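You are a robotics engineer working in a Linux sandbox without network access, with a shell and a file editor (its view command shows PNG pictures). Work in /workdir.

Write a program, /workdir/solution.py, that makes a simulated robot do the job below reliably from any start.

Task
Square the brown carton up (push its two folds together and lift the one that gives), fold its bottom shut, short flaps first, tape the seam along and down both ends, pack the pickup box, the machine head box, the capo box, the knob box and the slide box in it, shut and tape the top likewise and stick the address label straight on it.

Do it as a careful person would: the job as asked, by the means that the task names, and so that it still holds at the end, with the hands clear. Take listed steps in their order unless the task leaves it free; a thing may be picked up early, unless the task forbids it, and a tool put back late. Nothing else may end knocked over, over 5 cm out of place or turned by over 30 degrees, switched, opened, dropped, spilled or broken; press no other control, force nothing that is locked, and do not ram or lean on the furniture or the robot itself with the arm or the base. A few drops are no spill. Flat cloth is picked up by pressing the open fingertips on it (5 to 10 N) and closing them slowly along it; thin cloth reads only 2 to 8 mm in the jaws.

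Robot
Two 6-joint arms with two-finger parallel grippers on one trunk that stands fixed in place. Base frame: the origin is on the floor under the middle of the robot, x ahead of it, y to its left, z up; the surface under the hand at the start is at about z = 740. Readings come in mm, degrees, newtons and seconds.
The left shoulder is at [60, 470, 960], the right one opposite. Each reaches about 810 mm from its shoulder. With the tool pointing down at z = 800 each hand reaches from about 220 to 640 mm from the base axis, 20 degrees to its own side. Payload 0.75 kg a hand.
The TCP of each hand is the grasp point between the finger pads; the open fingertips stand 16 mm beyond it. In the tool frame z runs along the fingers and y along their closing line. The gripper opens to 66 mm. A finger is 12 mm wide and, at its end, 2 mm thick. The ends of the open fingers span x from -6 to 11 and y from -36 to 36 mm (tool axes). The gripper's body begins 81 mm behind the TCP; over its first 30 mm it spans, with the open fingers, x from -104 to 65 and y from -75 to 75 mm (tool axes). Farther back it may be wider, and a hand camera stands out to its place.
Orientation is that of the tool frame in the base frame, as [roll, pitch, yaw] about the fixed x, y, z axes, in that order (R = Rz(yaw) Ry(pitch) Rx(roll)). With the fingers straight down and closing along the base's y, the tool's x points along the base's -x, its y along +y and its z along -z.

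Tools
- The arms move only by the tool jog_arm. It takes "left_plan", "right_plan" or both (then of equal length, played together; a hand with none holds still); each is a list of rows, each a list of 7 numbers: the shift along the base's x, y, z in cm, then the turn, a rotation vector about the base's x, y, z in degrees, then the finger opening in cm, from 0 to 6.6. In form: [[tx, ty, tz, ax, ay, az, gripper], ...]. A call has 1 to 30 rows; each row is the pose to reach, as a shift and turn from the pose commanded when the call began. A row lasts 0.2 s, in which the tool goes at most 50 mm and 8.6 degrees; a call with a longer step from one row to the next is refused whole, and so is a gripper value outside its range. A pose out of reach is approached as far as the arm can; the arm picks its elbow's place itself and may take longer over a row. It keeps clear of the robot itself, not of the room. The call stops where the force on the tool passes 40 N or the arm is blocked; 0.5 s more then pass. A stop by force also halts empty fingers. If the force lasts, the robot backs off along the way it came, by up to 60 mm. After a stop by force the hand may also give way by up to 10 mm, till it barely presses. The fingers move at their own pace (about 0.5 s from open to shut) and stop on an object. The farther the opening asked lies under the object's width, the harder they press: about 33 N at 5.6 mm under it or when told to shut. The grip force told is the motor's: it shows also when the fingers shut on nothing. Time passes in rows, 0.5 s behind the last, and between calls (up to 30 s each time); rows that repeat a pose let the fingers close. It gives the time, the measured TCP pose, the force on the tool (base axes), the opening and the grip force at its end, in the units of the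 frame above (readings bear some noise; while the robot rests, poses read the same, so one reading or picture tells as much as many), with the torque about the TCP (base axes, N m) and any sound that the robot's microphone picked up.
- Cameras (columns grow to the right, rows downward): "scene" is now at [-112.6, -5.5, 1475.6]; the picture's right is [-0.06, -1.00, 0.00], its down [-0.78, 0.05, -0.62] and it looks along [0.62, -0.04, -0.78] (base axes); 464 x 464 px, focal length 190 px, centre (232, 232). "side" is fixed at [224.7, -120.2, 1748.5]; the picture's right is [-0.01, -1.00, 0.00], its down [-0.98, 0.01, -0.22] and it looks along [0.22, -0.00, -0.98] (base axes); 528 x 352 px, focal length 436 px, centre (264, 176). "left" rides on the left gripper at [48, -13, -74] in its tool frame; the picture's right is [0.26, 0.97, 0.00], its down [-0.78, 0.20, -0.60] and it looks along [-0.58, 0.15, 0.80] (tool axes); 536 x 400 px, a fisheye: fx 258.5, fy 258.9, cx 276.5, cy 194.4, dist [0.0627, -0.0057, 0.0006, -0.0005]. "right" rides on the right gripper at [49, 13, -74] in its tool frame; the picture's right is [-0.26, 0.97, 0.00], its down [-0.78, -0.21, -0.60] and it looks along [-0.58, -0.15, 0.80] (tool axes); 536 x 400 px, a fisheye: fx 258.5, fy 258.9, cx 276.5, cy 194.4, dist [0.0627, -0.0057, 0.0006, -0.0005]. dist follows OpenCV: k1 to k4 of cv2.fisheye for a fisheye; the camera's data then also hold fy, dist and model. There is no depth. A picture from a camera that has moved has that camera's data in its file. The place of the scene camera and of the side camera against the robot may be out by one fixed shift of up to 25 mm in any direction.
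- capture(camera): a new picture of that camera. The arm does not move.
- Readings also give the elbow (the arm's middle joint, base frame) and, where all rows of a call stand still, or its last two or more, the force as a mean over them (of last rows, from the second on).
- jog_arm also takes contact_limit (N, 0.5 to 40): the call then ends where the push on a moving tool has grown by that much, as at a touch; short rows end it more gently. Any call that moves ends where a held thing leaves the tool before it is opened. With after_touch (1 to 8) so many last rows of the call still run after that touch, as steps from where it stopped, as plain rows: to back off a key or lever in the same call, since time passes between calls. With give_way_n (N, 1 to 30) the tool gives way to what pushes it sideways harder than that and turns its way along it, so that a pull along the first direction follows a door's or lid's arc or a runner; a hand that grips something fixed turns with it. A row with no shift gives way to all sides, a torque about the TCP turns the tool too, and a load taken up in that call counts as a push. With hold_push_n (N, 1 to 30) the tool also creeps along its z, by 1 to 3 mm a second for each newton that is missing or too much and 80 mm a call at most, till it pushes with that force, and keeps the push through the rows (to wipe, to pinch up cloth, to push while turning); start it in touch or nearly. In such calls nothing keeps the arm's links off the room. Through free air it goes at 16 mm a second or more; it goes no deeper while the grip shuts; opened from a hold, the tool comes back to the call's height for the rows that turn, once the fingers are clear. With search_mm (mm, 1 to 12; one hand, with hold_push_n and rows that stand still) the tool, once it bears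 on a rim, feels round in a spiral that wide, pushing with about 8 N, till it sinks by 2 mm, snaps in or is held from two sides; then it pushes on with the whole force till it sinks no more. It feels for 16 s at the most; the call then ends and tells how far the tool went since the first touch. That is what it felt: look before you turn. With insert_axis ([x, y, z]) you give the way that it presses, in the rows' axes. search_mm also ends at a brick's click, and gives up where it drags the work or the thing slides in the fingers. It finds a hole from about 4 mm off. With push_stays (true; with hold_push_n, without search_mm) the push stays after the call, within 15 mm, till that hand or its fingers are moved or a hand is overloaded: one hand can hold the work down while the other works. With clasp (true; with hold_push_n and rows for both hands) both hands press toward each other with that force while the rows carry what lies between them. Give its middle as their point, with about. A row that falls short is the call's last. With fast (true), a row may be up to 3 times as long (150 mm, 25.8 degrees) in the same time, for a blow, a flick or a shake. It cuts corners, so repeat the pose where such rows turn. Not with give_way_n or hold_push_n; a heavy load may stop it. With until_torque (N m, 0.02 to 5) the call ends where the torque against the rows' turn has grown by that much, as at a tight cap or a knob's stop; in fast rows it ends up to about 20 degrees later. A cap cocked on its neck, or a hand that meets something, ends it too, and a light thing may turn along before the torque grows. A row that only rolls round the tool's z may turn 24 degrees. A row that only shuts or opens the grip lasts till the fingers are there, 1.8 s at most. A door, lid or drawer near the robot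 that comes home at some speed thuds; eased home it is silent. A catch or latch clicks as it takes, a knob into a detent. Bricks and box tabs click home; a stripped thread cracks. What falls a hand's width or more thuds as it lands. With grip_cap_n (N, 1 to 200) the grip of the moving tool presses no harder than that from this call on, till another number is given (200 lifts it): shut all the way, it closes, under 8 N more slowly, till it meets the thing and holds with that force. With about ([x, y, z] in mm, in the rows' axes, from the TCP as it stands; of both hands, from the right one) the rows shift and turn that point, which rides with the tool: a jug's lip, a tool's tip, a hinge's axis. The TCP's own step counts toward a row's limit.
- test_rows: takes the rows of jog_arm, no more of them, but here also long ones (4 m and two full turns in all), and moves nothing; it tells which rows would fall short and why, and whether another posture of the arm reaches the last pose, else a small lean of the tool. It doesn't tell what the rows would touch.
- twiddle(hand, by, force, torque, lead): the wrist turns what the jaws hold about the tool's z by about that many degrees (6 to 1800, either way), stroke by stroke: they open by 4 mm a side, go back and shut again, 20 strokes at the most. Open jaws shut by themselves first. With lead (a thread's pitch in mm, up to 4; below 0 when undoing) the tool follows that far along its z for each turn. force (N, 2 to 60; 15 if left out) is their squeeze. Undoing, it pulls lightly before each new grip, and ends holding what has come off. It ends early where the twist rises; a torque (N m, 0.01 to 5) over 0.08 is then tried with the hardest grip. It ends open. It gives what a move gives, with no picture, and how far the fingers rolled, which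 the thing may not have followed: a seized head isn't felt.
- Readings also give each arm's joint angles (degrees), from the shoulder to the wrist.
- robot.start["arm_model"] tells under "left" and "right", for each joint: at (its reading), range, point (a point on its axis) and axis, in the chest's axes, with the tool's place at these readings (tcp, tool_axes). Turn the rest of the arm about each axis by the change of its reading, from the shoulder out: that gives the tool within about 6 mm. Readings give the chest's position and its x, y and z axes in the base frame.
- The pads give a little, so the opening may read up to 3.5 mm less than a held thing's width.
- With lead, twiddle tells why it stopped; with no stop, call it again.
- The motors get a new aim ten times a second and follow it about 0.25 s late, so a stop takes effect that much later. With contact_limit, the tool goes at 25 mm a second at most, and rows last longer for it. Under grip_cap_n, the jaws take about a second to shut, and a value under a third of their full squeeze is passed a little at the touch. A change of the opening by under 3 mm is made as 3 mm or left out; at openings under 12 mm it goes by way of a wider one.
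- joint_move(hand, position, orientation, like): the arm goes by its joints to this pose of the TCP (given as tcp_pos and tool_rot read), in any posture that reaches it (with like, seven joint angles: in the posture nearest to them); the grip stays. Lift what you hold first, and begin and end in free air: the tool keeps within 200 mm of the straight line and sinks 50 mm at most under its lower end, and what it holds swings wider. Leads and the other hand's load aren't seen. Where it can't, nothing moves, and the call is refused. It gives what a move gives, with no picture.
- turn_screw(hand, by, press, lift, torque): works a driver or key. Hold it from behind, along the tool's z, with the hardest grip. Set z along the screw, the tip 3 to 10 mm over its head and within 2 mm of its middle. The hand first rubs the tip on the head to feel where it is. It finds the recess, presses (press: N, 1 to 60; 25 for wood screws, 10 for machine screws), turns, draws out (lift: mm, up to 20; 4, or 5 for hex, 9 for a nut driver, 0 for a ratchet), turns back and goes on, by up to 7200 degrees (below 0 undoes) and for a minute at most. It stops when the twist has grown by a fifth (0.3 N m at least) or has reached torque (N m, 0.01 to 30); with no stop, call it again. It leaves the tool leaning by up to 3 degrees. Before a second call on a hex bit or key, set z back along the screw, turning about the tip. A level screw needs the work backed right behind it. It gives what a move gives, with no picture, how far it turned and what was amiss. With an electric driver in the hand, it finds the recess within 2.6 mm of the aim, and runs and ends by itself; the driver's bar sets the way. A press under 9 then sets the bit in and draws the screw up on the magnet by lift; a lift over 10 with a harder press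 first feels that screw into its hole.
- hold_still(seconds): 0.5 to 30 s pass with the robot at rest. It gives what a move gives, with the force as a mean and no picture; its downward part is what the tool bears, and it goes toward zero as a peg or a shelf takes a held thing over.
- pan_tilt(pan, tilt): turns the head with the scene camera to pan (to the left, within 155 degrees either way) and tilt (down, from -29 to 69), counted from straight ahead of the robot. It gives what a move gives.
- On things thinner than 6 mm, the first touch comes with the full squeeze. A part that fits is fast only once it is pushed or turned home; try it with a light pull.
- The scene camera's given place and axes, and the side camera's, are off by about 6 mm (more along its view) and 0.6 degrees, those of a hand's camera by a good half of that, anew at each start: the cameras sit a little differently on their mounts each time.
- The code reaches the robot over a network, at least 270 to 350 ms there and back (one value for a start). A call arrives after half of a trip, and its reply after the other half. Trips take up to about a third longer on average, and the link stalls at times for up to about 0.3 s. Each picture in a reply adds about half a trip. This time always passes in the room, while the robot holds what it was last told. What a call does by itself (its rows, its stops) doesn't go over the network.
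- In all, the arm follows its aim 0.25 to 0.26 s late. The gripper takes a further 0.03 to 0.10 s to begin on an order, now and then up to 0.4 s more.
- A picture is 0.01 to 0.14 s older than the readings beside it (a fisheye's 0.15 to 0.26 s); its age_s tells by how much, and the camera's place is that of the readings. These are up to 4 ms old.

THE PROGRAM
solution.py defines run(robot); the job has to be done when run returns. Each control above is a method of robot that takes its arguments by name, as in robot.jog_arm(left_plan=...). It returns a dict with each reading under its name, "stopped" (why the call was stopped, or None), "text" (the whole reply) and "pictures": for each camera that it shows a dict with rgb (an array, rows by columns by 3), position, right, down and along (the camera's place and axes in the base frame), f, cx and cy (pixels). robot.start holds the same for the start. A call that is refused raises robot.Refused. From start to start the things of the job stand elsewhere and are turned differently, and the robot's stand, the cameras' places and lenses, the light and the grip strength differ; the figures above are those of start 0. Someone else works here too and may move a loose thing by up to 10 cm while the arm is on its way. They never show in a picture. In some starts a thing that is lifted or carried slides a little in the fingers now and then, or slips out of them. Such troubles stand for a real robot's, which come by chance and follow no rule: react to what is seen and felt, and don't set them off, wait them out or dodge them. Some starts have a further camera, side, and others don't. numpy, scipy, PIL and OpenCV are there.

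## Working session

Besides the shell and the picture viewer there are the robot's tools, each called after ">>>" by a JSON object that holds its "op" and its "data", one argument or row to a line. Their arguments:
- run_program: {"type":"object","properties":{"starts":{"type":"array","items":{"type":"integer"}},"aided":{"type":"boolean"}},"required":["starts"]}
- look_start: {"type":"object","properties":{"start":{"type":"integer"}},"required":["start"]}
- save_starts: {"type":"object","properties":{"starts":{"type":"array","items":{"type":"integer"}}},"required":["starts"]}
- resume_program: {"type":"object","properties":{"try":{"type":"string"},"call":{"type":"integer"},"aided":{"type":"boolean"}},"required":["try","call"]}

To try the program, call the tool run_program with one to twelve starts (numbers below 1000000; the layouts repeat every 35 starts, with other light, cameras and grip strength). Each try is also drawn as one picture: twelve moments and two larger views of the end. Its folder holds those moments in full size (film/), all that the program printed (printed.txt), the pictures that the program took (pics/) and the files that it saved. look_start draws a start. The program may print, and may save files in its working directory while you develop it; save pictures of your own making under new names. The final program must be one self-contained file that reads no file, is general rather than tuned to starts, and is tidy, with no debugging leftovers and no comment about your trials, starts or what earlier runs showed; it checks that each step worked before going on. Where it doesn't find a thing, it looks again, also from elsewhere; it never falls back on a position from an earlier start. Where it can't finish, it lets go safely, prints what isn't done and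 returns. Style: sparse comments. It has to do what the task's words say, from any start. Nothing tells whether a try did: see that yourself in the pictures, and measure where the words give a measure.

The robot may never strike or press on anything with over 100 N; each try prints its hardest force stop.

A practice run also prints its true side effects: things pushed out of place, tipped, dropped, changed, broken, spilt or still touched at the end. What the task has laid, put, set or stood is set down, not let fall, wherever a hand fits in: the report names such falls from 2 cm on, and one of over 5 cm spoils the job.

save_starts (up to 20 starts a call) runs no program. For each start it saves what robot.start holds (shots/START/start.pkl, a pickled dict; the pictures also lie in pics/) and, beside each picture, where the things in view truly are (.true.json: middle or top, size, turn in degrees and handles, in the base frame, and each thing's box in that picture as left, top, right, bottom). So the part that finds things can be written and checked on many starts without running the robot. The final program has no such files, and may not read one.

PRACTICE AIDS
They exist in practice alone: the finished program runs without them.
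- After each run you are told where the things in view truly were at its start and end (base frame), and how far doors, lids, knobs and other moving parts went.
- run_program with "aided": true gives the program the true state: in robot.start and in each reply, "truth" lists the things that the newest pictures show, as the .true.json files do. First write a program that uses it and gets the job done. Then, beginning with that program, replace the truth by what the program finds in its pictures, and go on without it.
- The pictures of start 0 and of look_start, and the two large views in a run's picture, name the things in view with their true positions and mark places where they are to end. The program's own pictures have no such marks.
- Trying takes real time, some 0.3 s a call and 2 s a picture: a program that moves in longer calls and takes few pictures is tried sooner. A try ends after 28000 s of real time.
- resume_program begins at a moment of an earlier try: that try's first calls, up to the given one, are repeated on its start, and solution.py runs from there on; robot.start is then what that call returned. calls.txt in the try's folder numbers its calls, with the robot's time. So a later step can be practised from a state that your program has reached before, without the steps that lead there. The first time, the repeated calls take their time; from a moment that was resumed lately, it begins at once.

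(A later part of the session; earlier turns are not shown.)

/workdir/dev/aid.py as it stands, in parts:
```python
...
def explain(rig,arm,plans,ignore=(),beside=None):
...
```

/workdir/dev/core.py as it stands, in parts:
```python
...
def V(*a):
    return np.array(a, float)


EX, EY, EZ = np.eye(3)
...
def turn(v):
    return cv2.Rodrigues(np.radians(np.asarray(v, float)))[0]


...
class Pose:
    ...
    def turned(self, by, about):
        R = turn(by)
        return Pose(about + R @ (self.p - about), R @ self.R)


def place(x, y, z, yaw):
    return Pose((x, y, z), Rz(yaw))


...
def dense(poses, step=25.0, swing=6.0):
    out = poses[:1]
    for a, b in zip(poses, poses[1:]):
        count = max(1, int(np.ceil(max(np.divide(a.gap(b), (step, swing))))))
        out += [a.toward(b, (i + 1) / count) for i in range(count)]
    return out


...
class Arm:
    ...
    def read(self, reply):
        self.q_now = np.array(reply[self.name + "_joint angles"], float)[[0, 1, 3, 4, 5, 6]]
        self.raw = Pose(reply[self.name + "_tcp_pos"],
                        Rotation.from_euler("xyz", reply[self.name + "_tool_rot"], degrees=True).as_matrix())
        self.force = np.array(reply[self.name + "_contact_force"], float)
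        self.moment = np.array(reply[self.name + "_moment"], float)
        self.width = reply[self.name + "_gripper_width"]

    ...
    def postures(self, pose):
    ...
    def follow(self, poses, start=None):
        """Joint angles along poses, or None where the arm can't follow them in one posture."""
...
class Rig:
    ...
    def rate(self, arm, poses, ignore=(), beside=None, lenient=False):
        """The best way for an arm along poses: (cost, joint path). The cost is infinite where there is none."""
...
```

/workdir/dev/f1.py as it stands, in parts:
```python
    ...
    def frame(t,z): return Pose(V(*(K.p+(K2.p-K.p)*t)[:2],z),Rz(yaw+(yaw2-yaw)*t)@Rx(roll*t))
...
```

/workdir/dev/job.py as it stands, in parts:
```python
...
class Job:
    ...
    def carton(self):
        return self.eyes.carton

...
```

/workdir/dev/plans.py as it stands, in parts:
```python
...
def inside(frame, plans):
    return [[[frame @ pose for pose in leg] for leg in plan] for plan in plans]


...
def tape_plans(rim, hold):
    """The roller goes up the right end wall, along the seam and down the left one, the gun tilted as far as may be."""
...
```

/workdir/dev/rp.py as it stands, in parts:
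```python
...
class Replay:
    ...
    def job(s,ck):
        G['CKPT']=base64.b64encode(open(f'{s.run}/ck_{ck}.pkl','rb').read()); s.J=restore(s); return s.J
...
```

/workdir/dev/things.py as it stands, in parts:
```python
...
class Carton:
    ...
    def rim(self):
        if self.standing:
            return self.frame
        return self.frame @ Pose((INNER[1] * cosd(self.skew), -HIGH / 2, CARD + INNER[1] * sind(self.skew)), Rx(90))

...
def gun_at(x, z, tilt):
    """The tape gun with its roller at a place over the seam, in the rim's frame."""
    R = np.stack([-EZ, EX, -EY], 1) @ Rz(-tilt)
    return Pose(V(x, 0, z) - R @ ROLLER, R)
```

```bash
cd /workdir/dev; awk '/^class Room/{p=1} p' core.py
```

```text
class Room(dict):
    """What the arms must keep off: named blocks, and points that fill all else that stands on the table."""

    def __init__(self):
        super().__init__(table=(Pose((500, 0, TABLE - 100)), (1400, 3000, 200)),
                         stand=(Pose((-130, 0, 730)), (600, 1400, 200)), mast=(Pose((-130, 0, 1200)), (120, 120, 800)))
        self.clutter = cKDTree(np.zeros((1, 3)))

    def gauge(self, ignore=()):
        gaps = gauge([block for name, block in self.items() if not name.startswith(ignore)])
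        return lambda balls: np.minimum(gaps(balls), self.clutter.query(balls[:, :3], distance_upper_bound=100)[0] - balls[:, 3])


class Arm:
    def __init__(self, name, start):
        self.name = name
        self.side = 1.0 if name == "left" else -1.0
        self.shoulder = V(60, 470 * self.side, 960)
        self.offset, self.shift = np.zeros(6), np.zeros(3)
        self.way, self.trim = np.zeros(6), np.zeros(6)
        self.astray = False
        self.bear()
        self.read(start)
        self.grip = 0.0 if start[name + '_grip_force'] > 5 else min(self.width, 66.0)
        self.q = self.q_now
        self.sent = self.fk(self.q + self.lead(self.q, self.way))

    def read(self, reply):
        self.q_now = np.array(reply[self.name + "_joint angles"], float)[[0, 1, 3, 4, 5, 6]]
        self.raw = Pose(reply[self.name + "_tcp_pos"],
                        Rotation.from_euler("xyz", reply[self.name + "_tool_rot"], degrees=True).as_matrix())
        self.force = np.array(reply[self.name + "_contact_force"], float)
        self.moment = np.array(reply[self.name + "_moment"], float)
        self.width = reply[self.name + "_gripper_width"]

    def bear(self, load=0.0, cargo=np.zeros((0, 4))):
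        """What the hand carries: its mass in kg, and its shape as balls in the tool's frame."""
        self.load, self.cargo = load, cargo

    @property
    def now(self):
        return self.true(self.q_now) @ self.fk(self.q_now).inv() @ self.raw

    @property
    def aim(self):
        return self.true(self.q)

    def true(self, q):
        return self.fk(q + self.offset) + self.shift

    def chain(self, q):
        s = -self.side
        A = Rz(s * q[0])
        elbow = self.shoulder + A @ Ry(q[1] + CRANK) @ EZ * UPPER
        B = A @ Ry(q[1] + q[2] - 90)
        wrist = elbow + B[:, 0] * FORE
        C = B @ Rx(s * q[3])
        D = C @ Ry(q[4]) @ Rx(s * q[5])
        spin = np.array([s * EZ, A[:, 1], A[:, 1], s * B[:, 0], C[:, 1], s * D[:, 0]])
        return Pose(wrist + D[:, 0] * HAND, D @ Ry(90)), elbow, wrist, spin

    def fk(self, q):
        return self.chain(q)[0]

    def balls(self, q):
        """The arm as balls: rows of x, y, z, radius."""
        tool, elbow, wrist, _ = self.chain(q + self.offset)
        t, hand = np.arange(1, 7)[:, None] / 6, np.vstack([HAND_BALLS, self.cargo])
        points = np.vstack([self.shoulder + (elbow - self.shoulder) * t, elbow + (wrist - elbow) * t,
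                            tool @ hand[:, :3]])
        return np.column_stack([points + self.shift, np.r_[[48] * 6, [40] * 6, hand[:, 3]]])

    def elbow_room(self, balls):
        """How far the hand keeps off the arm's own foot and upper arm."""
        out = np.linalg.norm(balls[10:, :2] - self.shoulder[:2], axis=1) + np.maximum(balls[10:, 2] - 1020, 0) / 2
        return min((out - balls[10:, 3]).min() - 108, clearance(balls[12:], balls[:4]) + 20)

    def postures(self, pose):
        raw = pose - self.shift
        s = -self.side
        d = raw.p - raw.R[:, 2] * HAND - self.shoulder
        r, D = np.hypot(d[0], d[1]), np.linalg.norm(d)
        if D > UPPER + FORE - 1 or r < 60:
            return []
        a = np.degrees(np.arctan2(r, d[2]) - np.arccos((UPPER ** 2 + D * D - FORE ** 2) / (2 * UPPER * D)))
        f = np.degrees(np.arctan2(UPPER * cosd(a) - d[2], r - UPPER * sind(a)))
        M = (Rz(heading(d)) @ Ry(f)).T @ raw.R @ Ry(-90)
        found = []
        for k in (1, -1):
            q = V(s * heading(d), a - CRANK, f + 90 - a + CRANK,
                  s * np.degrees(np.arctan2(k * M[1, 0], -k * M[2, 0])),
                  k * np.degrees(np.arccos(np.clip(M[0, 0], -1, 1))),
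                  s * np.degrees(np.arctan2(k * M[0, 1], k * M[0, 2]))) - self.offset
            if np.all(q >= Q_LOW) and np.all(q <= Q_HIGH):
                found.append(q)
        return found

    def ik(self, pose, near):
        return min(self.postures(pose), key=lambda q: np.abs(q - near).max(), default=None)

    def lead(self, q, way):
        """What to add to the joint angles so that the soft, sticky joints come to rest at q."""
        tool, elbow, wrist, spin = self.chain(q)
        pivots = np.array([self.shoulder, self.shoulder, elbow, wrist, wrist, wrist])
        lever = lambda p: np.cross(spin, p - pivots)[:, 2] / 1000
        moment = (1 + self.load) * lever(tool.p) + 3.65 * lever(wrist) - 0.038 * np.cross(spin, tool.R[:, 0])[:, 2]
        moment[1] += 1.56 * lever(elbow)[1]
        sag = -moment * SAG
        return self.trim - sag + way * (STICTION + 0.56 * np.abs(sag))

    def follow(self, poses, start=None):
        """Joint angles along poses, or None where the arm can't follow them in one posture."""
        q, path = self.q if start is None else start, []
        for pose in poses:
            nxt = self.ik(pose, q)
            if nxt is None or np.abs(nxt - q).max() > 45:
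                return None
            path.append(nxt)
            q = nxt
        return path


class Rig:
    def __init__(self, robot):
        self.robot = robot
        self.left, self.right = Arm("left", robot.start), Arm("right", robot.start)
        self.arms = (self.left, self.right)
        self.reply = robot.start
        self.room, self.sounds = Room(), []
        self.dice = np.random.default_rng(0)

    def other(self, arm):
        return self.right if arm is self.left else self.left

    def take(self, reply):
        self.reply = reply
        self.sounds += [line for line in reply["text"].split("\n") if "heard" in line]
        for arm in self.arms:
            arm.read(reply)
        return reply

    def resync(self, arm):
        """After a stop, what the motors are told is known only roughly."""
        arm.q, arm.astray = arm.q_now, True
        arm.sent = arm.fk(arm.q + arm.lead(arm.q, arm.way))

    def by_joints(self, arm, q):
        """A short move in joint space, which also makes the command known again after a stop."""
        arm.trim, way = np.zeros(6), np.clip(arm.way + (q - arm.q) / 0.15, -1, 1)
        pose = arm.fk(q + arm.lead(q, way))
        try:
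            self.take(self.robot.joint_move(
                hand=arm.name, position=pose.p.tolist(), like=np.insert(q, 2, 0).tolist(),
                orientation=Rotation.from_matrix(pose.R).as_euler("xyz", degrees=True).tolist()))
        except self.robot.Refused:
            log('JOINT MOVE refused')
            return False
        arm.q, arm.way, arm.sent, arm.astray = q, way, pose, False
        return True

    def play(self, tracks, **options):
        """Run joint tracks {arm: [(q, grip)]} of one length. Tells why they stopped, if they did."""
        last, steps = {arm: (arm.q, arm.way, arm.sent, arm.grip) for arm in tracks}, []
        for goals in zip(*tracks.values()):
            step = {}
            for arm, (q, grip) in zip(tracks, goals):
                way = np.clip(last[arm][1] + (q - last[arm][0]) / 0.15, -1, 1)
                step[arm] = (q, way, arm.fk(q + arm.lead(q, way)), grip)
            parts = int(max(max(np.divide(last[arm][2].gap(step[arm][2]), (48, 8.3))) for arm in tracks)) + 1
            steps += [{arm: (q, way, last[arm][2].toward(pose, (i + 1) / parts), grip)
                       for arm, (q, way, pose, grip) in step.items()} for i in range(parts)]
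            last = step
        for first in range(0, len(steps), 30):
            batch = steps[first:first + 30]
            plans = {arm.name + "_plan": [[*((pose.p - arm.sent.p) / 10).tolist(),
                                           *turn_of(pose.R @ arm.sent.R.T).tolist(), float(grip) / 10]
                                          for _, _, pose, grip in (step[arm] for step in batch)] for arm in tracks}
            reply = self.take(self.robot.jog_arm(**plans, **options))
            stop = reply["stopped"]
            for arm in tracks:
                arm.q, arm.way, arm.sent, arm.grip = batch[-1][arm]
                # One row on the way that falls a little short does no harm.
                slight = re.search(arm.name + r" hand out of reach.*: row (\d+) \(.*short by \d\.", reply["text"])
                if arm.name + " hand out of reach" in reply["text"] and not (slight and int(slight.group(1)) < len(batch)):
                    stop = stop or "out of reach"
            if stop:
                for arm in self.arms if "force" in stop or "blocked" in stop else tracks:
                    self.resync(arm)
                log('STOP', stop, [l for l in reply['text'].split('\n') if 'reach' in l])
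                row = re.search(r"row (\d+).*left the tool", stop)
                if row and not any(arm.load for arm in tracks):
                    rest = steps[first + int(row.group(1)):] or steps[-1:]
                    return self.play({arm: [(step[arm][0], step[arm][3]) for step in rest] for arm in tracks}, **options)
                return stop
        return None

    def move(self, ways, step=25.0, swing=6.0, **options):
        """Straight moves through way points: {arm: [pose or (pose, grip)]}, the lists of one length."""
        ways = {arm: way if isinstance(way, list) else [way] for arm, way in ways.items()}
        at = {arm: (arm.aim, arm.grip) for arm in ways}
        poses, grips = {arm: [] for arm in ways}, {arm: [] for arm in ways}
        for k in range(len(next(iter(ways.values())))):
            goal = {arm: way[k] if isinstance(way[k], tuple) else (way[k], at[arm][1]) for arm, way in ways.items()}
            count = max(1, *(int(np.ceil(max(np.divide(at[arm][0].gap(goal[arm][0]), (step, swing))) - 1e-6))
                             for arm in ways))
            for arm in ways:
                poses[arm] += [at[arm][0].toward(goal[arm][0], (i + 1) / count) for i in range(count)]
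                grips[arm] += [goal[arm][1]] * count
            at = goal
        tracks = {}
        for arm in ways:
            path = arm.follow(poses[arm])
            if path is None:
                raise Mishap(f"the {arm.name} arm can't reach {np.round(poses[arm][-1].p)}")
            tracks[arm] = list(zip(path, grips[arm]))
        stop = self.play(tracks, **options)
        if stop:
            raise Mishap(stop)

    def rate(self, arm, poses, ignore=(), beside=None, lenient=False):
        """The best way for an arm along poses: (cost, joint path). The cost is infinite where there is none."""
        poses, gap, best = dense(poses), self.room.gauge(ignore), (np.inf, None)
        for first in arm.postures(poses[0]):
            path = arm.follow(poses, first)
            if path is None:
                continue
            Q = np.array(path)
            shapes = [arm.balls(q) for q in path[::2] + path[-1:]]
            balls = np.vstack(shapes)
            free = min(gap(balls).min(), np.inf if beside is None else clearance(balls, beside) + 10,
                       *map(arm.elbow_room, shapes))
            slack = min((Q - Q_LOW).min(), (Q_HIGH - Q).min())
            jerk = np.abs(np.diff(Q, axis=0)).max(initial=0)
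            if free > (-12 if lenient else -4) and slack > (1.5 if lenient else 4) and jerk < (32 if lenient else 25):
                cost = (max(0, 20 - free, 26 - 3 * free) + max(0, 15 - slack, 51 - 10 * slack) + max(0, jerk - 10)
                        + max(0, 20 - np.abs(Q[:, 4]).min()) / 2 + np.abs(first - arm.q).max() / 60)
                best = min(best, (cost, path), key=lambda b: b[0])
        return best

    def route(self, arm, goal, ignore=()):
        """Joint way points to a posture, clear of the room and the other arm."""
        gap, other = self.room.gauge(ignore), self.other(arm)
        beside = np.vstack([other.balls(other.q), finger_balls(other.aim, other.width)])

        def free(q):
            balls = arm.balls(q)
            return min(gap(balls).min(), clearance(np.vstack([balls, finger_balls(arm.true(q), arm.width)]), beside),
                       arm.elbow_room(balls))

        def legs(a, b):
            # The rolls can't be steered while the wrist is nearly straight.
            if a[4] * b[4] > 0 and (abs(a[3] - b[3]) < 6 or min(abs(a[4]), abs(b[4])) > 18):
                return [[b]]
            bent = lambda q, like: np.r_[q[:4], np.copysign(max(q[4] * np.sign(like[4]), 22), like[4]), q[5]]
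            return [[bent(a, like), bent(b, like), b] for like in (a, b)]

        ends = [(q, free(q)) for q in (arm.q, goal)]

        def passable(a, b):
            for t in np.linspace(0, 1, int(np.abs((b - a) * V(1, 1, 1, 0.5, 0.5, 0.3)).max() / 2.5) + 2)[1:]:
                q = a + (b - a) * t
                need = min(20, *(room - 3 + np.abs(q - end).max() / 2 for end, room in ends))
                if np.any(q < np.minimum(Q_LOW, arm.q)) or np.any(q > np.maximum(Q_HIGH, arm.q)) or free(q) < need:
                    return False
            return True

        def through(stops):
            way = [arm.q]
            for stop in stops:
                leg = next((leg for leg in legs(way[-1], stop) if all(map(passable, way[-1:] + leg, leg))), None)
                if leg is None:
                    return None
                way += leg
            return way[1:]

        raised = lambda q, by: q - V(0, by, 0, 0, 0, 0)
        tries = [[goal]] + [[raised(arm.q, a), raised(goal, b), goal]
                            for a, b in ((12, 12), (0, 25), (25, 0), (25, 25), (40, 40))]
        for k in range(300):
            if k >= len(tries):
                jolt = lambda: self.dice.normal(0, 1, 6) * V(20, 15, 20, 25, 30, 30)
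                tries.append([raised(arm.q, 25) + jolt(), raised(goal, 25) + jolt(), goal])
            way = through(tries[k])
            if way:
                return way
        raise Mishap(f"the {arm.name} arm finds no free way")

    def pass_through(self, arm, way, grip, **options):
        """Go by joint way points. Tells why the arm stopped, if it did."""
        track, at, arm.trim = [], arm.q, np.zeros(6)
        for q in way:
            if q[4] * at[4] < 0:
                stop, track = track and self.play({arm: track}, **options), []
                if stop:
                    return stop
                if self.by_joints(arm, q):
                    at = q
            probe = [arm.fk(at + (q - at) * t) for t in np.linspace(0, 1, 13)]
            steps = np.array([a.gap(b) for a, b in zip(probe, probe[1:])]).max(0) * 12
            count = int(np.ceil(max(steps[0] / 32, steps[1] / 6.5, np.abs(q - at).max() / 9) - 1e-3))
            track += [(at + (q - at) * (i + 1) / count, grip) for i in range(count)]
            at = q
        return self.play({arm: track or [(at, grip)]}, **options) if track or grip != arm.grip else None

    def travel(self, arm, goal, grip=None, ignore=(), **options):
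        grip = arm.grip if grip is None else grip
        for _ in range(3):
            stop = self.pass_through(arm, self.route(arm, goal, ignore), grip, **options)
            if np.abs(arm.q_now - goal).max() < 12 and not stop:
                if arm.astray or arm.now.gap(arm.aim)[0] > 10:
                    log('RESYNC', arm.name, arm.astray, arm.now.p - arm.aim.p)
                    self.by_joints(arm, goal)
                return
            log('TRAVEL MISS', arm.name, stop, arm.q_now, goal)
            if stop and "left the tool" in stop:
                raise Mishap(stop)
            if np.abs(arm.q_now - arm.q).max() > 12:
                self.resync(arm)
        raise Mishap(f"the {arm.name} arm doesn't get where it is sent")

    def choose(self, arm, plans, ignore=(), beside=None, lenient=False):
        """The best of some plans, each a list of legs of poses: (cost, plan, joint path)."""
        best = (np.inf, None, None)
        for k, plan in enumerate(plans):
            cost, path = self.rate(arm, sum(plan, []), ignore, beside, lenient)
            if cost + 0.1 * k < best[0]:
                best = (cost + 0.1 * k, plan, path)
            if best[0] < 2.5 + 0.1 * k:
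                break
        return best

    def begin(self, arm, plans, grip=None, ignore=(), beside=None, **options):
        """Go to the start of the best of some plans, and give that plan."""
        other = self.other(arm)
        beside = other.balls(other.q) if beside is None else beside
        _, plan, path = self.choose(arm, plans, ignore, beside, lenient=True)
        log('begin', __import__('sys')._getframe(1).f_code.co_name, arm.name, round(_, 1), plan and [i for i, p in enumerate(plans) if p is plan], len(plans), path and path[0])
        if plan is None:
            log('WHY', explain(self, arm, plans, ignore, beside))
            raise Awkward(f"the {arm.name} arm can't work at {np.round(plans[0][-1][-1].p)}")
        self.travel(arm, path[0], grip, **options)
        return plan

    def settle(self, *arms, within=1.5, tries=3):
        """Take out what is left between the aim and the reading. For free air only."""
        for _ in range(tries):
            off = [arm for arm in arms if arm.now.gap(arm.aim)[0] > within or arm.now.gap(arm.aim)[1] > 1.0]
            if not off:
                return
            for arm in off:
                miss = arm.q - arm.q_now
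                miss[np.abs(miss) < 0.07] = 0
                arm.trim = np.clip(arm.trim + 0.8 * miss, -4, 4)
                arm.way = np.where(miss == 0, arm.way, np.sign(miss))
            self.play({arm: [(arm.q, arm.grip)] for arm in off})

    def fingers(self, arm, grip, **options):
        arm.grip = grip
        self.take(self.robot.jog_arm(**{arm.name + "_plan": [[0, 0, 0, 0, 0, 0, grip / 10]]}, **options))
        return arm.width
```

```bash
cd /workdir/dev; cat things.py; cat stub.py; cat main.py
```

```text
# ---------------------------------------------------------------- the things

LONG, WIDE, HIGH, FLAP, CARD = 122.0, 82.0, 101.0, 81.0, 3.3
INNER = V(120, 80)
BOXES = {"pickup box": V(88, 52, 38), "machine head box": V(96, 52, 32), "capo box": V(78, 42, 26),
         "knob box": V(56, 40, 28), "slide box": V(72, 32, 32)}
LABEL, FEEDER = V(114, 76, 0), V(118, 120, 75)
ROLL, ROLLER, HANDLE = V(34.5, 8, 0), V(141, -50, 0), V(-52, -18.4, 0)
# Where both hands can work on the standing carton, and the heights of its rim when it is bottom up and upright.
WORK, BOTTOM_UP, UPRIGHT = place(378, -182, TABLE, -52), HIGH + FLAP, HIGH + CARD / 2
INWARD = (EX, -EX, EY, -EY)


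def cuboid(size):
    ring = np.array([(1, 1, 1), (1, -1, 1), (-1, -1, 1), (-1, 1, 1)])
    return np.array([np.roll(ring, k, 1) * side for k in range(3) for side in (1, -1)]) * np.divide(size, 2)


def drum(centre, radius, height):
    stave = cuboid((2 * radius, 0.4 * radius, height))[:4]
    return np.vstack([place(*centre, yaw) @ stave for yaw in np.arange(8) * 22.5])


def edge_points(faces, count=6):
    """Points round each face, and the directions of the edges that they lie on."""
    along = (np.roll(faces, -1, 1) - faces)[:, :, None] / count + np.zeros((count, 1))
    return (faces[:, :, None] + along * (np.arange(count)[:, None] + 0.5)).reshape(-1, 3), along.reshape(-1, 3)


class Carton:
    """Lying, its frame is on the table under the lowest wall and its open end is toward -y.
    Standing, its frame is in the middle of the upper rim. The flaps are those of the open end."""

    def __init__(self, frame, standing=False, skew=90.0, flaps=(0, 0, 0, 0), floored=False):
        self.frame, self.standing, self.skew, self.floored = frame, standing, skew, floored
        self.flaps = np.array(flaps, float)

    def but(self, **state):
        return Carton(**{**vars(self), **state})

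    @property
    def rim(self):
        if self.standing:
            return self.frame
        return self.frame @ Pose((INNER[1] * cosd(self.skew), -HIGH / 2, CARD + INNER[1] * sind(self.skew)), Rx(90))

    def faces(self):
        """Walls and flaps as rectangles, in the base frame."""
        across = INNER[1] * V(cosd(self.skew), sind(self.skew), 0)
        corner = lambda i, j: EX * INNER[0] * i + across * j
        hinges = [(corner(-1, 1), corner(-1, -1)), (corner(1, -1), corner(1, 1)),
                  (corner(-1, -1), corner(1, -1)), (corner(1, 1), corner(-1, 1))]
        faces = []
        for k, (a, b) in enumerate(hinges):
            inward, drop = np.cross(EZ, unit(b - a)), EZ * (4 if k < 2 else 0)
            a, b = a - inward * CARD / 2, b - inward * CARD / 2
            faces.append([a - drop, b - drop, b + drop - EZ * HIGH, a + drop - EZ * HIGH])
            for base, up, angle in ((-drop, EZ, self.flaps[k]), (drop - EZ * HIGH, -EZ, 90 * self.floored)):
                out = FLAP * (up * cosd(angle) + inward * sind(angle))
                c, d = a + base + unit(b - a) * 3, b + base - unit(b - a) * 3
                faces.append([c, d, d + out, c + out])
        return self.rim @ np.array(faces)

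    def skin(self):
        faces = self.faces()
        normal = np.cross(faces[:, 1] - faces[:, 0], faces[:, 2] - faces[:, 1])[:, None]
        normal *= CARD / 2 / np.linalg.norm(normal, axis=2, keepdims=True)
        return np.vstack([faces + normal, faces - normal])

    def sweep(self, way, skip=0):
        """Points all over the carton as it goes along with a way's poses."""
        points = way[0].inv() @ edge_points(self.faces())[0]
        return np.vstack([pose @ points for pose in dense(way, 40, 15)[skip:]])

    def block(self):
        points = self.frame.inv() @ self.faces().reshape(-1, 3)
        low, high = points.min(0), points.max(0)
        return self.frame @ Pose((low + high) / 2), high - low + 4


def on_flap(k, angle, radius, along=0.0, off=5.0):
    """A point over the outer face of a flap, in the rim's frame."""
    inward = INWARD[k]
    hinge = -inward * LONG - EZ * 4 + EY * along if k < 2 else -inward * WIDE + EX * along
    return hinge + radius * (EZ * cosd(angle) + inward * sind(angle)) + off * (EZ * sind(angle) - inward * cosd(angle))


def gun_at(x, z, tilt):
    """The tape gun with its roller at a place over the seam, in the rim's frame."""
    R = np.stack([-EZ, EX, -EY], 1) @ Rz(-tilt)
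    return Pose(V(x, 0, z) - R @ ROLLER, R)
def note(job,tag,*arms,roller=False):
    rig=job.rig; F=job.carton.frame; x=''
    if roller: x=f"roller{F.inv()@(job.right.now@job.hold.inv()@ROLLER)} {job.heard().count('rip')}rip {'snap'*job.heard().count('snap')}"
    log(f"{tag} #{rig.robot.n}",*[f"{a.name[0]} e{F.R.T@(a.now.p-a.aim.p)} F{F.R.T@a.force} w{a.width:.0f}" for a in arms],x,'|',re.sub(r' (bw|rw)=[-0-9.]*','',cstate(rig.reply)))
def check(name,m,*more):
    T=Counted.T; s=f"  see {name} #{Counted.last} {m.met:.0f}/{m.missed:.0f}"; p=m.thing
    if name=='carton':
        g=lambda n: T.get('brown carton '+n,{}).get('now'); fl=('left','right','back','front') if p.floored and p.standing else ('left','right','front','back'); t=T.get('brown carton inside')
        s+=f" {p.frame.p} {p.frame.yaw:.0f} {'S' if p.standing else 'L'} skew {p.skew:.0f}({g('left wall')}) flaps {np.round(p.flaps)}({[g(n+(' top flap' if p.floored else ' bottom flap')) for n in fl]})"
        if t:
            G=place(*t['top'][:2],TABLE,t['yaw']); fr=G@Pose((82*cosd(p.skew),0,0)) if p.standing else G@Pose((0,-44 if p.floored else 44,0))
            s+=f" err{(p.frame.p-fr.p)[:2]} {wrap(p.frame.yaw-fr.yaw):.1f}"
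    elif p is not None:
        k,o,per={'gun':('red tape gun',0,360),'label':('address label',90,360)}.get(name,(name,0,180)); t=T.get(k)
        s+=f" {p.p} {p.yaw:.0f}"+(f" err{p.p-t['centre']} {wrap(p.yaw-t['yaw']-o,per):.1f}" if t else '')+' '+' '.join(str(np.round(a,1)) for a in more)
    log(s)
class Blind(Eyes):
    def see(s,*n): return []
    def survey(s):
        T=truth(s.rig.robot.start); s.top=GRID[...,0]>245; s.free=(GRID[...,0]>262)&(GRID[...,0]<680)&(GRID[...,1]<560); pts=[]
        for n,t in T.items():
            if n in BOXES: s.put_box(n,place(*t['centre'],t['yaw']))
        t=T['address label']; s.put_label(place(*t['centre'],t['yaw']+90)); t=T.get('red tape gun',dict(centre=(540,-560,769),yaw=5)); s.put_gun(place(*t['centre'],t['yaw']))
        t=T['brown carton inside']; s.carton=Carton(place(*t['top'][:2],TABLE,t['yaw'])@Pose((0,44,0)),skew=2); s.expect()
        P=s.rig.robot.start.get('clutter')
        if P is not None: s.room.clutter=cKDTree(P[0]); s.free=P[1]
    def look_at_gun(s): return s.gun
    def look_at_label(s): return s.label
    def label_on_feeder(s): return False
    def label_on_carton(s,p): return True
    def seam_taped(s): return True,True
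    def gun_in_hand(s,arm,hold,v=None): return hold
    def look_at_boxes(s,v=None): pass
    def look_at_box(s,n,arm): return s.boxes[n]
    def box_in_hand(s,n,arm,hold): return hold
    def look_at_carton(s,v=None): s.expect(); return s.carton
FIRST=0
def run(robot):
    global Eyes
    if DRY: Eyes=Blind
    robot=Counted(robot)
    job=restore(robot) if CKPT else Job(robot)
    if DRY: job.eyes.__class__=Blind
    steps=job.steps()
    first=FIRST if FIRST else getattr(job,'next',0)
    for k in range(first,min(len(steps),int(LAST)+(first if LAST[0]=='+' else 1))):
        log('=====',k,steps[k][0],'t',job.rig.reply['clock'],'call',robot.n); 
        try: job.do(steps[k][1])
        except Trouble as e:
            if DRY: raise
            print('TROUBLE',k,e); return
        job.next=k+1; checkpoint(str(k+1),job,robot)


def run(robot):
    job = Job(robot)
    steps = job.steps()
    for k, (_, step) in enumerate(steps):
        try:
            job.do(step)
        except Exception as trouble:
            print(f"Stopped: {trouble}. Not done: {', '.join(name for name, _ in steps[k:])}.")
            job.let_go()
            return
    print("The carton is packed, taped and labelled.")
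```

```bash
cd /workdir/runs; for r in 098_start18 098_start31; do echo == $r; cat $r/log.txt | awk '/===== 5/{p=1} /^TAPE/{if(p){print; exit}} p' | grep -E "^tape|steady|MISH|STOP|WHY|TAPE|span|see gun" | cut -c1-175 | tail -22; cat $r/printed.txt | head; done; grep -h "STOP out of reach" 098*/log.txt | cut -c1-420
```

```text
== 098_start18
tape #643 r e[ 1.1 -3.7 -4.4] F[ 0.1  0.4 -7.6] w22 roller[122.3  -5.9  17.5] 3rip  | C[318, -235, 871] yaw-56 tilt90 bbf=90.2 fbf=90.2 ltf=0 lw=87.6 rbf=89.9 
tape #644 r e[ 1.8 -2.7 -3.5] F[ 4.   5.6 -1.6] w22 roller[112.6  -4.   17.6] 3rip  | C[318, -235, 871] yaw-56 tilt90 bbf=90.2 fbf=90.2 ltf=0 lw=87.6 rbf=89.9 
tape #645 r e[-0.5 -1.9 10.1] F[4.1 4.7 5.3] w22 roller[104.1   4.1  13.7] 4rip  | C[318, -235, 871] yaw-56 tilt90 bbf=90.3 fbf=90.3 ltf=0 lw=87.6 rbf=90 
tape #646 r e[ 1.2 -2.9  9.5] F[2.3 4.1 4.9] w22 roller[31.1  2.2 13.4] 6rip  | C[318, -235, 871] yaw-56 tilt90 bbf=90.3 fbf=90.3 ltf=0 lw=87.6 rbf=90 
steady #657 l e[ 4.3 -3.4 24.6] F[ 4.   1.1 13.5] w22  | C[318, -235, 871] yaw-56 tilt90 bbf=90.2 btf=1.9 fbf=90.3 lbf=90 lw=87.6 rbf=90 
tape #659 r e[ 5.7  0.8 12. ] F[ 3.1 -2.7  3.5] w22 roller[-32.5   7.3  15.1] 9rip  | C[318, -235, 871] yaw-56 tilt90 bbf=90.2 btf=1.9 fbf=90.3 lbf=90 lw=87.6 rbf=90 
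tape #660 r e[5.8 1.8 7.4] F[ 5.3 -4.3 -0.8] w22 roller[-91.7   3.9  11.8] 12rip  | C[318, -235, 871] yaw-56 tilt90 bbf=90.3 btf=1.8 fbf=90.3 lbf=90 lw=87.6 rbf=90 
tape #661 r e[2.  0.5 4.6] F[ 8.3 -3.9 -1.7] w22 roller[-118.1    0.5   10. ] 13rip  | C[318, -235, 871] yaw-56 tilt90 bbf=90.3 btf=1.8 fbf=90.3 lbf=90 lw=87.6 rbf=90 
tape #662 r e[ 0.2 -0.3  3.8] F[ 7.8 -5.5 -2.9] w22 roller[-131.1    0.3    7.8] 13rip  | C[318, -235, 871] yaw-56 tilt90 bbf=90.3 btf=1.8 fbf=90.3 lbf=90 lw=87.6 rbf=90 
tape #663 r e[ 3.  -0.   8.6] F[-9.1  5.6  0.5] w22 roller[-118.4   -0.2    9.5] 13rip  | C[318, -235, 871] yaw-56 tilt90 bbf=90.3 btf=1.8 fbf=90.3 lbf=90 lw=87.6 rbf=90 
tape #664 r e[ 2.6  0.8 11.1] F[-9.9  5.5  2.2] w22 roller[-108.1    0.9    9.1] 14rip  | C[318, -235, 871] yaw-56 tilt90 bbf=90.3 btf=1.8 fbf=90.3 lbf=90 lw=87.6 rbf=90 
tape #665 r e[ 3.7 -0.4 11.1] F[-3.2  0.7  5.9] w23 roller[-103.5    0.1   -2.3] 0rip  | C[318, -235, 871] yaw-56 tilt90 bbf=90.3 btf=1.8 fbf=90.3 lbf=90 lw=87.6 rbf=90 
tape #666 r e[ 2.2  2.2 12.4] F[-3.1  2.4  7.9] w26 roller[-99.5   3.3 -16.5] 0rip  | C[317, -235, 871] yaw-56 tilt90 bbf=90.3 btf=1.3 fbf=90.3 lbf=90 lw=87.6 rbf=90 
tape #667 r e[3.6 1.5 3. ] F[-3.   1.5 -2.9] w25 roller[-97.3   1.2 -11.5] 0rip  | C[317, -235, 871] yaw-56 tilt90 bbf=90.3 btf=1.3 fbf=90.3 lbf=90 lw=87.6 rbf=90 
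tape #668 r e[2.3 2.5 5.1] F[ 0.  -0.1 -4.9] w23 roller[-102.     1.7    2.2] 0rip  | C[317, -235, 871] yaw-56 tilt90 bbf=90.3 btf=1.3 fbf=90.3 lbf=90 lw=87.6 rbf=90 
tape #669 r e[2.6 1.8 8.3] F[-3.2  2.2  7.5] w23 roller[-97.    1.8  -4.1] 0rip  | C[317, -235, 871] yaw-56 tilt90 bbf=90.3 btf=1.3 fbf=90.3 lbf=90 lw=87.6 rbf=90 
tape #670 r e[ 2.2  3.1 11.5] F[-2.4  2.2  8.1] w26 roller[-92.6   3.8 -17.6] 1rip  | C[317, -235, 871] yaw-56 tilt90 bbf=90.3 btf=1.2 fbf=90.3 lbf=90 lw=87.6 rbf=90 
tape #671 r e[ 4.   1.9 10.4] F[10.3 -4.7  4.8] w27 roller[-140.3    2.6  -21.5] 1rip  | C[317, -235, 871] yaw-56 tilt90 bbf=90.3 btf=1.2 fbf=90.3 lbf=90 lw=87.6 rbf=90 
tape #672 r e[ 1.5  0.5 -2.3] F[-7.6  6.  -1.6] w23 roller[-180.4   -0.8   -3. ] 1rip snap | C[317, -235, 871] yaw-56 tilt90 bbf=90.3 btf=1.2 fbf=90.3 lbf=90 lw=87.6 rbf=90 
tape #673 r e[ 1.6 -0.5 -4.3] F[-3.8  3.9 -2.9] w22 roller[-187.3   -2.8   80.6] 1rip snap | C[317, -235, 871] yaw-56 tilt90 bbf=90.3 btf=1.2 fbf=90.3 lbf=90 lw=87.6 rbf=90 
  see gun #681 241/47 [ 442.6 -606.5  931. ] 30 err[0.6 7.5 1. ] 1.5 [11.6  2.6]
TAPE [0.74, 0.77, 0.71, 0.57, 0.6, 0.5, -0.01] [85.2 82.9 86.6 87. ]
trying again: stopped in row 5 (left hand): the held thing left the tool; the commanded pose is now the measured one
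trying again: the pickup box has slipped out
trying again: stopped in row 5 (right hand): the held thing left the tool; the commanded pose is now the measured one
trying again: the capo box has slipped out
trying again: out of reach
== 098_start31
tape #888 r e[10.6 -2.4 -2.4] F[ 6.1 -0.2 -7.9] w23 roller[118.3  -3.7 -41.3] 1rip  | C[322, -231, 871] yaw-55 tilt90 bbf=90.3 fbf=90.3 lbf=90 lw=87.6 rbf=90 
tape #889 r e[10.4 -2.6 -2.3] F[ 6.4  0.2 -8.6] w23 roller[118.1  -4.1 -12.2] 2rip  | C[322, -231, 871] yaw-55 tilt90 bbf=90.3 fbf=90.3 lbf=90 lw=87.6 rbf=90 
tape #890 r e[ 1.6 -0.6 -3.1] F[-1.6 -3.5 -5.9] w23 roller[120.5  -2.   -0.4] 2rip  | C[322, -231, 871] yaw-55 tilt90 bbf=90.3 fbf=90.3 lbf=90 lw=87.6 rbf=90 
tape #891 r e[ 0.8 -0.5 -3.1] F[-3.5 -4.  -7.7] w22 roller[124.8  -1.2  10.8] 2rip  | C[322, -231, 871] yaw-55 tilt90 bbf=90.3 fbf=90.3 lbf=90 lw=87.6 rbf=90 
tape #892 r e[ 0.8 -0.8  0.5] F[ 1.2  0.3 -7.1] w22 roller[121.5  -2.1  22.6] 2rip  | C[322, -231, 871] yaw-55 tilt90 bbf=90.3 fbf=90.3 lbf=90 lw=87.6 rbf=90 
tape #893 r e[ 0.  -0.2 -0.4] F[ 2.4  4.9 -1.8] w22 roller[111.5  -0.2  20.4] 2rip  | C[322, -231, 871] yaw-55 tilt90 bbf=90.3 fbf=90.3 lbf=90 lw=87.6 rbf=90 
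tape #894 r e[-0.9 -0.8 10.4] F[3.7 4.1 3.1] w22 roller[103.3   3.8  14.4] 3rip  | C[322, -231, 871] yaw-55 tilt90 bbf=90.3 fbf=90.3 lbf=90 lw=87.6 rbf=90 
tape #895 r e[ 0.2 -0.1  9.4] F[3.2 4.6 4.4] w22 roller[30.   5.2 13.4] 5rip  | C[322, -231, 871] yaw-55 tilt90 bbf=90.3 fbf=90.3 lbf=90 lw=87.6 rbf=90 
steady #905 l e[ 5.9 -3.5 23.1] F[ 6.1  1.1 17.1] w22  | C[322, -231, 871] yaw-55 tilt90 bbf=90.2 fbf=90.3 lbf=90 ltf=0 lw=87.6 rbf=90 
tape #907 r e[ 3.2  0.6 10.7] F[ 3.6 -3.2  2.4] w22 roller[-36.3   5.5  13.9] 8rip  | C[322, -231, 871] yaw-55 tilt90 bbf=90.2 btf=1.8 fbf=90.3 lbf=90 ltf=0 lw=87.6 
tape #908 r e[2.8 0.5 6.1] F[ 4.8 -4.1  0.7] w22 roller[-93.3   2.4  11.3] 11rip  | C[322, -231, 871] yaw-55 tilt90 bbf=90.3 btf=1.8 fbf=90.3 lbf=90 ltf=0 lw=87.6 
tape #909 r e[3.3 0.9 3.7] F[ 7.1 -4.  -1.4] w22 roller[-116.2    1.1    9.8] 12rip  | C[322, -231, 871] yaw-55 tilt90 bbf=90.3 btf=1.8 fbf=90.3 lbf=90 ltf=0 lw=87.6 
tape #910 r e[-2.4 -0.8  2. ] F[ 6.5 -4.1 -1.9] w22 roller[-133.2    0.6    7. ] 12rip  | C[322, -231, 871] yaw-55 tilt90 bbf=90.3 btf=1.8 fbf=90.3 lbf=90 ltf=0 lw=87.6 
tape #911 r e[-6.6 -3.6 11.2] F[-10.8   4.3   4. ] w22 roller[-129.7    0.9    9.6] 12rip  | C[322, -231, 871] yaw-55 tilt90 bbf=90.3 btf=1.8 fbf=90.3 lbf=90 ltf=0 lw=87.6 
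tape #912 r e[-0.4 -1.4 10.9] F[-7.9  4.3  2.4] w22 roller[-110.9   -0.4    9.2] 12rip  | C[322, -231, 871] yaw-55 tilt90 bbf=90.3 btf=1.8 fbf=90.3 lbf=90 ltf=0 lw=87.6 
tape #913 r e[ 0.2 -0.6  8.5] F[-2.2  0.9  6.6] w23 roller[-106.4    0.4   -3.8] 1rip  | C[322, -231, 871] yaw-55 tilt90 bbf=90.3 btf=1.8 fbf=90.3 lbf=90 ltf=0 lw=87.6 
tape #914 r e[ 0.3  1.4 14.6] F[-4.3  2.3 10.9] w24 roller[-100.1    4.8  -12. ] 1rip  | C[322, -231, 871] yaw-55 tilt90 bbf=90.3 btf=1.5 fbf=90.3 lbf=90 ltf=0 lw=87.6 
tape #915 r e[-1.9 -0.7 12. ] F[ 3.1 -1.6  4.8] w25 roller[-145.9    1.1  -19.6] 2rip  | C[319, -232, 871] yaw-55 tilt90 bbf=90.3 btf=-0.3 fbf=90.3 lbf=90 ltf=0 lw=87.6 
tape #916 r e[-1.5 -3.2 -2.9] F[-6.2  4.5 -1.6] w22 roller[-183.7   -5.3   -3.7] 2rip  | C[320, -232, 871] yaw-55 tilt90 bbf=90.3 btf=-0 fbf=90.3 lbf=90 ltf=0 lw=87.6 
tape #917 r e[-1.8 -1.5 -3.5] F[ 0.2 -0.5 -6.8] w22 roller[-191.5   -3.6   81.4] 2rip snap | C[320, -232, 871] yaw-55 tilt90 bbf=90.3 btf=-0 fbf=90.3 lbf=90 ltf=0 lw=87.6 
  see gun #925 149/35 [ 409.5 -703.9  934.3] 27 err[ 1.5  4.1 -1.7] -1.6 [7.4 3.1]
TAPE [0.79, 0.85, 0.82, 0.69, 0.55, 0.44, 0.04] [89.5 91.2 84.6 88.1]
trying again: the pickup box isn't to be seen
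trying again: the left arm can't work at [468. -82. 829.]
trying again: the pickup box isn't to be seen
trying again: the pickup box isn't to be seen
trying again: stopped in row 7 (left hand): the force on the tool passed its limit at 43 N (the readings are from after the stop); the commanded pose is now the measured one
trying again: stopped in row 6 (left hand): the force on the tool passed its limit at 40 N (the readings are from after the stop); the commanded pose is now the measured one
trying again: stopped in row 6 (left hand): the force on the tool passed its limit at 46 N (the readings are from after the stop); the commanded pose is now the measured one
trying again: stopped in row 8 (left hand): the force on the tool passed its limit at 40 N (the readings are from after the stop); the commanded pose is now the measured one
trying again: stopped in row 5 (left hand): the force on the tool passed its limit at 43 N (the readings are from after the stop); the commanded pose is now the measured one
trying again: stopped in row 6 (left hand): the force on the tool passed its limit at 55 N (the readings are from after the stop); the commanded pose is now the measured one
STOP out of reach ["left hand out of reach, approached as far as the arm can: row 3 (row 3: the arm would meet the robot's body; short by 5.0 mm and 0.0 degrees)"]
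STOP out of reach ["left hand out of reach, approached as far as the arm can: row 3 (row 3: the arm would meet the robot's body; short by 4.0 mm and 0.0 degrees)"]
STOP out of reach ["left hand out of reach, approached as far as the arm can: row 3 (row 3: the arm would meet the robot's body; short by 10.0 mm and 0.0 degrees)"]
STOP out of reach ["left hand out of reach, approached as far as the arm can: row 1 (row 1: the arm would meet the robot's body; short by 12.0 mm and 1.0 degrees)"]
STOP out of reach ["left hand out of reach, approached as far as the arm can: row 3 (row 3: the arm would meet the robot's body; short by 6.0 mm and 0.0 degrees)"]
```

```bash
cd /workdir/dev; cat mk.sh; cat da.sh; sh mk.sh stub.py >/dev/null; cat > /tmp/t_tape.py <<'E'
exec(open('/workdir/dev/rp.py').read())
np.set_printoptions(precision=1,suppress=True,linewidth=200)
R=Replay('098_start32'); J=R.job(11); rig=J.rig; arm=J.right
print(J.carton.frame.p,J.carton.frame.yaw, J.first_hold.p, arm.offset)
rng=np.random.default_rng(1)
H=J.first_hold
plan=tape_plans(J.carton.frame,H)[0]; poses=dense(sum(plan,[]))
for first in arm.postures(poses[0]):
    path=arm.follow(poses,first)
    print(None if path is None else np.array(path)[12:36:1])
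E
python3 /tmp/t_tape.py
```

```text
#!/bin/bash
# mk.sh [-c ckpt.pkl,ckpt.pkl] [-l last | -l +count] files...
cd /workdir/dev; CK=None; LAST=99
if [ "$1" = "-c" ]; then CK="["; for f in ${2//,/ }; do CK="$CK'$(base64 -w0 /workdir/$f)',"; python3 -c "import pickle;print('$f: resume at call',pickle.load(open('/workdir/$f','rb')))"; done; CK="$CK]"; shift; shift; fi
if [ "$1" = "-l" ]; then LAST=$2; shift; shift; fi
(cat core.py aid.py; echo "CKPT=$CK; LAST='$LAST'"; cat things.py sight.py eyes.py plans.py job.py "$@") > ../solution.py; python3 -m py_compile ../solution.py; cp ../solution.py /tmp/dry/
#!/bin/bash
# dry-run many layouts, two at a time
cd /workdir/dev; export OMP_NUM_THREADS=1 OPENBLAS_NUM_THREADS=1
echo ${@:-$(seq 0 34)} | tr ' ' '\n' | xargs -P2 -I{} sh -c 'python3 dry.py {} > /tmp/dry/{}.out 2>&1; echo {} $(grep -c relocate /tmp/dry/{}/log.txt) $(grep "^site" /tmp/dry/{}/log.txt | sed "s/site \(.\)[a-z]*/\1/; s/740\. *//; s/\.[0-9]*//g") $(grep "trying again" /tmp/dry/{}.out | sort | uniq -c | cut -c1-90) $(tail -1 /tmp/dry/{}.out | sed "s/<run_path>.//" | cut -c1-100)'
[ 374.1 -171.9  842.6] -52.84549331120126 [-53.  -19.9   1.3] [ 0.1  0.2  0.2 -0.2 -0.6  0.9]
[[  3.7   1.  104.4  43.4  51.5 -49.8]
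 [  4.1   0.3 103.7  42.5  52.3 -48.2]
 [  5.5  -0.6 105.   42.3  51.1 -47.2]
 [  6.2  -0.2 108.   44.1  48.1 -49.7]
 [  9.6  -2.2 110.1  42.5  45.4 -46.7]
 [ 13.1  -4.1 112.   40.3  42.8 -43.1]
 [ 16.9  -5.7 113.6  37.6  40.2 -38.8]
 [ 20.9  -7.1 114.8  34.1  37.8 -33.6]
 [ 26.5  -8.6 115.7  25.   34.5 -24.3]
 [ 32.3  -9.6 116.1  13.9  32.4 -12.9]
 [ 38.2  -9.9 115.9   1.5  31.9  -0.1]
 [ 44.1  -9.6 115.3 -10.7  33.1  12.3]
 [ 49.8  -8.6 114.1 -21.3  35.7  23. ]
 [ 55.3  -7.2 112.3 -29.7  39.5  31.4]
 [ 60.5  -5.2 110.1 -36.1  43.9  37.6]
 [ 65.9  -2.  107.8 -42.5  48.7  43.5]
 [ 70.8   1.6 104.9 -47.1  53.8  47.4]
 [ 75.2   5.7 101.4 -50.5  59.1  49.7]
 [ 79.1  10.2  97.2 -53.   64.3  50.7]
 [ 82.5  14.9  92.3 -54.9  69.5  50.7]
 [ 85.5  20.   86.8 -56.5  74.7  49.7]
 [ 88.   25.6  82.1 -58.9  79.3  48.7]
 [ 90.1  31.5  76.6 -61.2  84.   46.8]
 [ 92.   37.7  70.3 -63.4  88.6  44.1]]
None
```

```bash
cd /workdir/dev; grep -n "Q_LOW, Q_HIGH\|^Q_\|^def dense" -A3 core.py | head -20; cat > /tmp/t_tape.py <<'E'
exec(open('/workdir/dev/rp.py').read())
np.set_printoptions(precision=1,suppress=True,linewidth=200)
def plans2(rim,hold,tilt,crab,early):
    legs = [[(165, 45, 15), (165, -52, 15), (140, -52, 15)], [(96, -52, 15), (96, -34, 15)],
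                [(96, -5, 15), (116, 4, 15), (124, 14, 15), (121, 22, 15), (111, 21, 15), (106, 3, 15), (32, 3, 12-early)],
                [(-40, 3, -12-early), (-100, 3, -38-early/3), (-122, 3, tilt + 7), (-132, 3, tilt), (-141, 1, tilt), (-122, 0, tilt)],
                [(-112, -4, tilt), (-110, -18, tilt), (-107, -38, tilt)], [(-150, -40, tilt + 5), (-180, 0, -30), (-190, 85, 0)]]
    def at(x,z,t):
        g=gun_at(x,z,t)
        return g.turned(EZ*crab*np.interp(x,(-120,-40,32,106),(0,1,1,0)),V(x,0,z))
    return inside(rim,[[[at(*key) @ hold for key in leg] for leg in legs]])
for name,ck in (('098_start32',11),('098_start32',5),('098_start18',11)):
  R=Replay(name); J=R.job(ck); rig=J.rig; arm=J.right
  H=J.first_hold or R.job(11).first_hold; F=J.carton.frame
  rng=np.random.default_rng(1); res={}
  for k in range(40):
    hold=H@Pose(rng.normal(0,1,3)*V(3,1,3),turn(rng.normal(0,1,3)*V(2,4,2))); rim=F@place(*rng.uniform(-20,20,2),0,rng.uniform(-8,8))
    for key in [(0,0),(5,0),(-5,0),(-9,0),(9,0),(0,15),(0,-8)]:
        c=min(rig.rate(arm,sum(plans2(rim,hold,t,*key)[0],[]),('carton',),lenient=True)[0] for t in (-67,-58))
        res.setdefault(key,[]).append(c)
  print(name,ck,F.p,round(F.yaw),{k:(int(np.sum(np.array(v)<60)),int(np.sum(np.array(v)<np.inf))) for k,v in res.items()}, 'any',np.sum(np.min(list(res.values()),axis=0)<np.inf))
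E
python3 /tmp/t_tape.py
```

```text
147:Q_LOW, Q_HIGH = V(-173, -102, 26, -172, -102, -171), V(173, 71, 175, 172, 123, 171)
148-SAG = V(0, 0.567, 0.245, 2.19, 1.02, 3.0)
149-STICTION = V(0.19, 0.45, 0.32, 0.15, 0.26, 0.3)
150-HAND_BALLS = np.array([[0, 0, -160, 42], [0, 0, -120, 42], [0, 50, -96, 34], [0, -50, -96, 34], [-83, 0, -125, 34],
--
163:def dense(poses, step=25.0, swing=6.0):
164-    out = poses[:1]
165-    for a, b in zip(poses, poses[1:]):
166-        count = max(1, int(np.ceil(max(np.divide(a.gap(b), (step, swing))))))
098_start32 11 [ 374.1 -171.9  842.6] -53 {(0, 0): (38, 38), (5, 0): (38, 38), (-5, 0): (38, 38), (-9, 0): (38, 38), (9, 0): (38, 38), (0, 15): (38, 38), (0, -8): (38, 38)} any 38
098_start32 5 [ 381.4 -180.8  922. ] -52 {(0, 0): (36, 36), (5, 0): (36, 36), (-5, 0): (36, 36), (-9, 0): (36, 36), (9, 0): (36, 36), (0, 15): (36, 36), (0, -8): (36, 36)} any 36
098_start18 11 [ 374.2 -179.7  842.6] -54 {(0, 0): (38, 38), (5, 0): (38, 38), (-5, 0): (38, 38), (-9, 0): (38, 38), (9, 0): (38, 38), (0, 15): (38, 38), (0, -8): (38, 38)} any 38
```

```bash
cd /workdir/dev; python3 - <<'E'
s=open('/tmp/t_tape.py').read()
s=s[:s.index('    for key in [(0,0)')]+'''    P=[plans2(rim,hold,t,0,0)[0] for t in (-67,-63,-58,-52)]
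    c=[rig.rate(arm,sum(p,[]),('carton',),lenient=True)[0] for p in P]
    if min(c[:2])>40: print(name,ck,rim.p,round(rim.yaw),np.round(c),explain(rig,arm,P,('carton',)))
'''
exec(s)
E
```

```text
098_start32 11 [ 390.1 -165.4  842.6] -60 [inf inf 16.  7.] jerk5 q2-2 follow39/57far follow38/58far
098_start32 11 [ 376.3 -154.7  842.6] -58 [inf inf inf 34.] q2-6 follow38/58far follow38/56far follow37/59
098_start32 11 [ 375.2 -164.   842.6] -55 [inf inf inf  4.] q25 follow38/57far follow38/55 follow37/58
098_start32 11 [ 357.  -173.6  842.6] -60 [inf inf 13.  6.] jerk6 q2-0 follow40/58far follow39/59far
098_start32 11 [ 353.  -166.1  842.6] -56 [inf inf 13.  2.] jerk10 q2-2 follow40/58far follow39/59far
098_start32 11 [ 362.3 -185.1  842.6] -60 [inf inf 18.  3.] q29 q2-4 follow38/58far follow38/57
098_start32 5 [ 397.4 -174.1  922. ] -60 [inf inf 30.  5.] q24 q2-5 follow40/58far follow39/59far
098_start32 5 [ 383.5 -163.6  922. ] -57 [inf inf inf inf] follow37/57far follow36/58far follow36/55 follow36/53
098_start32 5 [ 382.5 -172.9  922. ] -54 [inf inf inf 25.] q2-5 follow39/58far follow38/59far follow38/56
098_start32 5 [ 364.4 -182.6  922. ] -60 [inf inf 32.  4.] q25 q2-6 follow39/57far follow38/58far
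098_start32 5 [ 360.2 -175.2  922. ] -56 [inf inf inf  7.] q22 follow39/59far follow39/58far follow39/56
098_start32 5 [ 369.8 -194.1  922. ] -59 [inf inf inf  9.] q21 follow39/59far follow39/58far follow39/56far
098_start18 11 [ 390.4 -173.6  842.6] -61 [inf inf 18.  7.] jerk5 q2-4 follow39/57far follow38/58far
098_start18 11 [ 376.8 -162.7  842.6] -59 [inf inf inf inf] q2-8 follow38/58far follow38/56far follow37/59far
098_start18 11 [ 375.5 -171.9  842.6] -56 [inf inf inf  5.] q23 follow39/58far follow39/56far follow38/59far
098_start18 11 [ 357.1 -181.1  842.6] -61 [inf inf 15.  6.] jerk6 q2-2 follow39/57far follow38/58far
098_start18 11 [ 353.2 -173.5  842.6] -58 [inf inf 16.  2.] q29 q2-4 follow38/58far follow38/57
098_start18 11 [ 362.1 -192.7  842.6] -61 [inf inf 38.  3.] q28 q2-6 follow39/59far follow39/58
```

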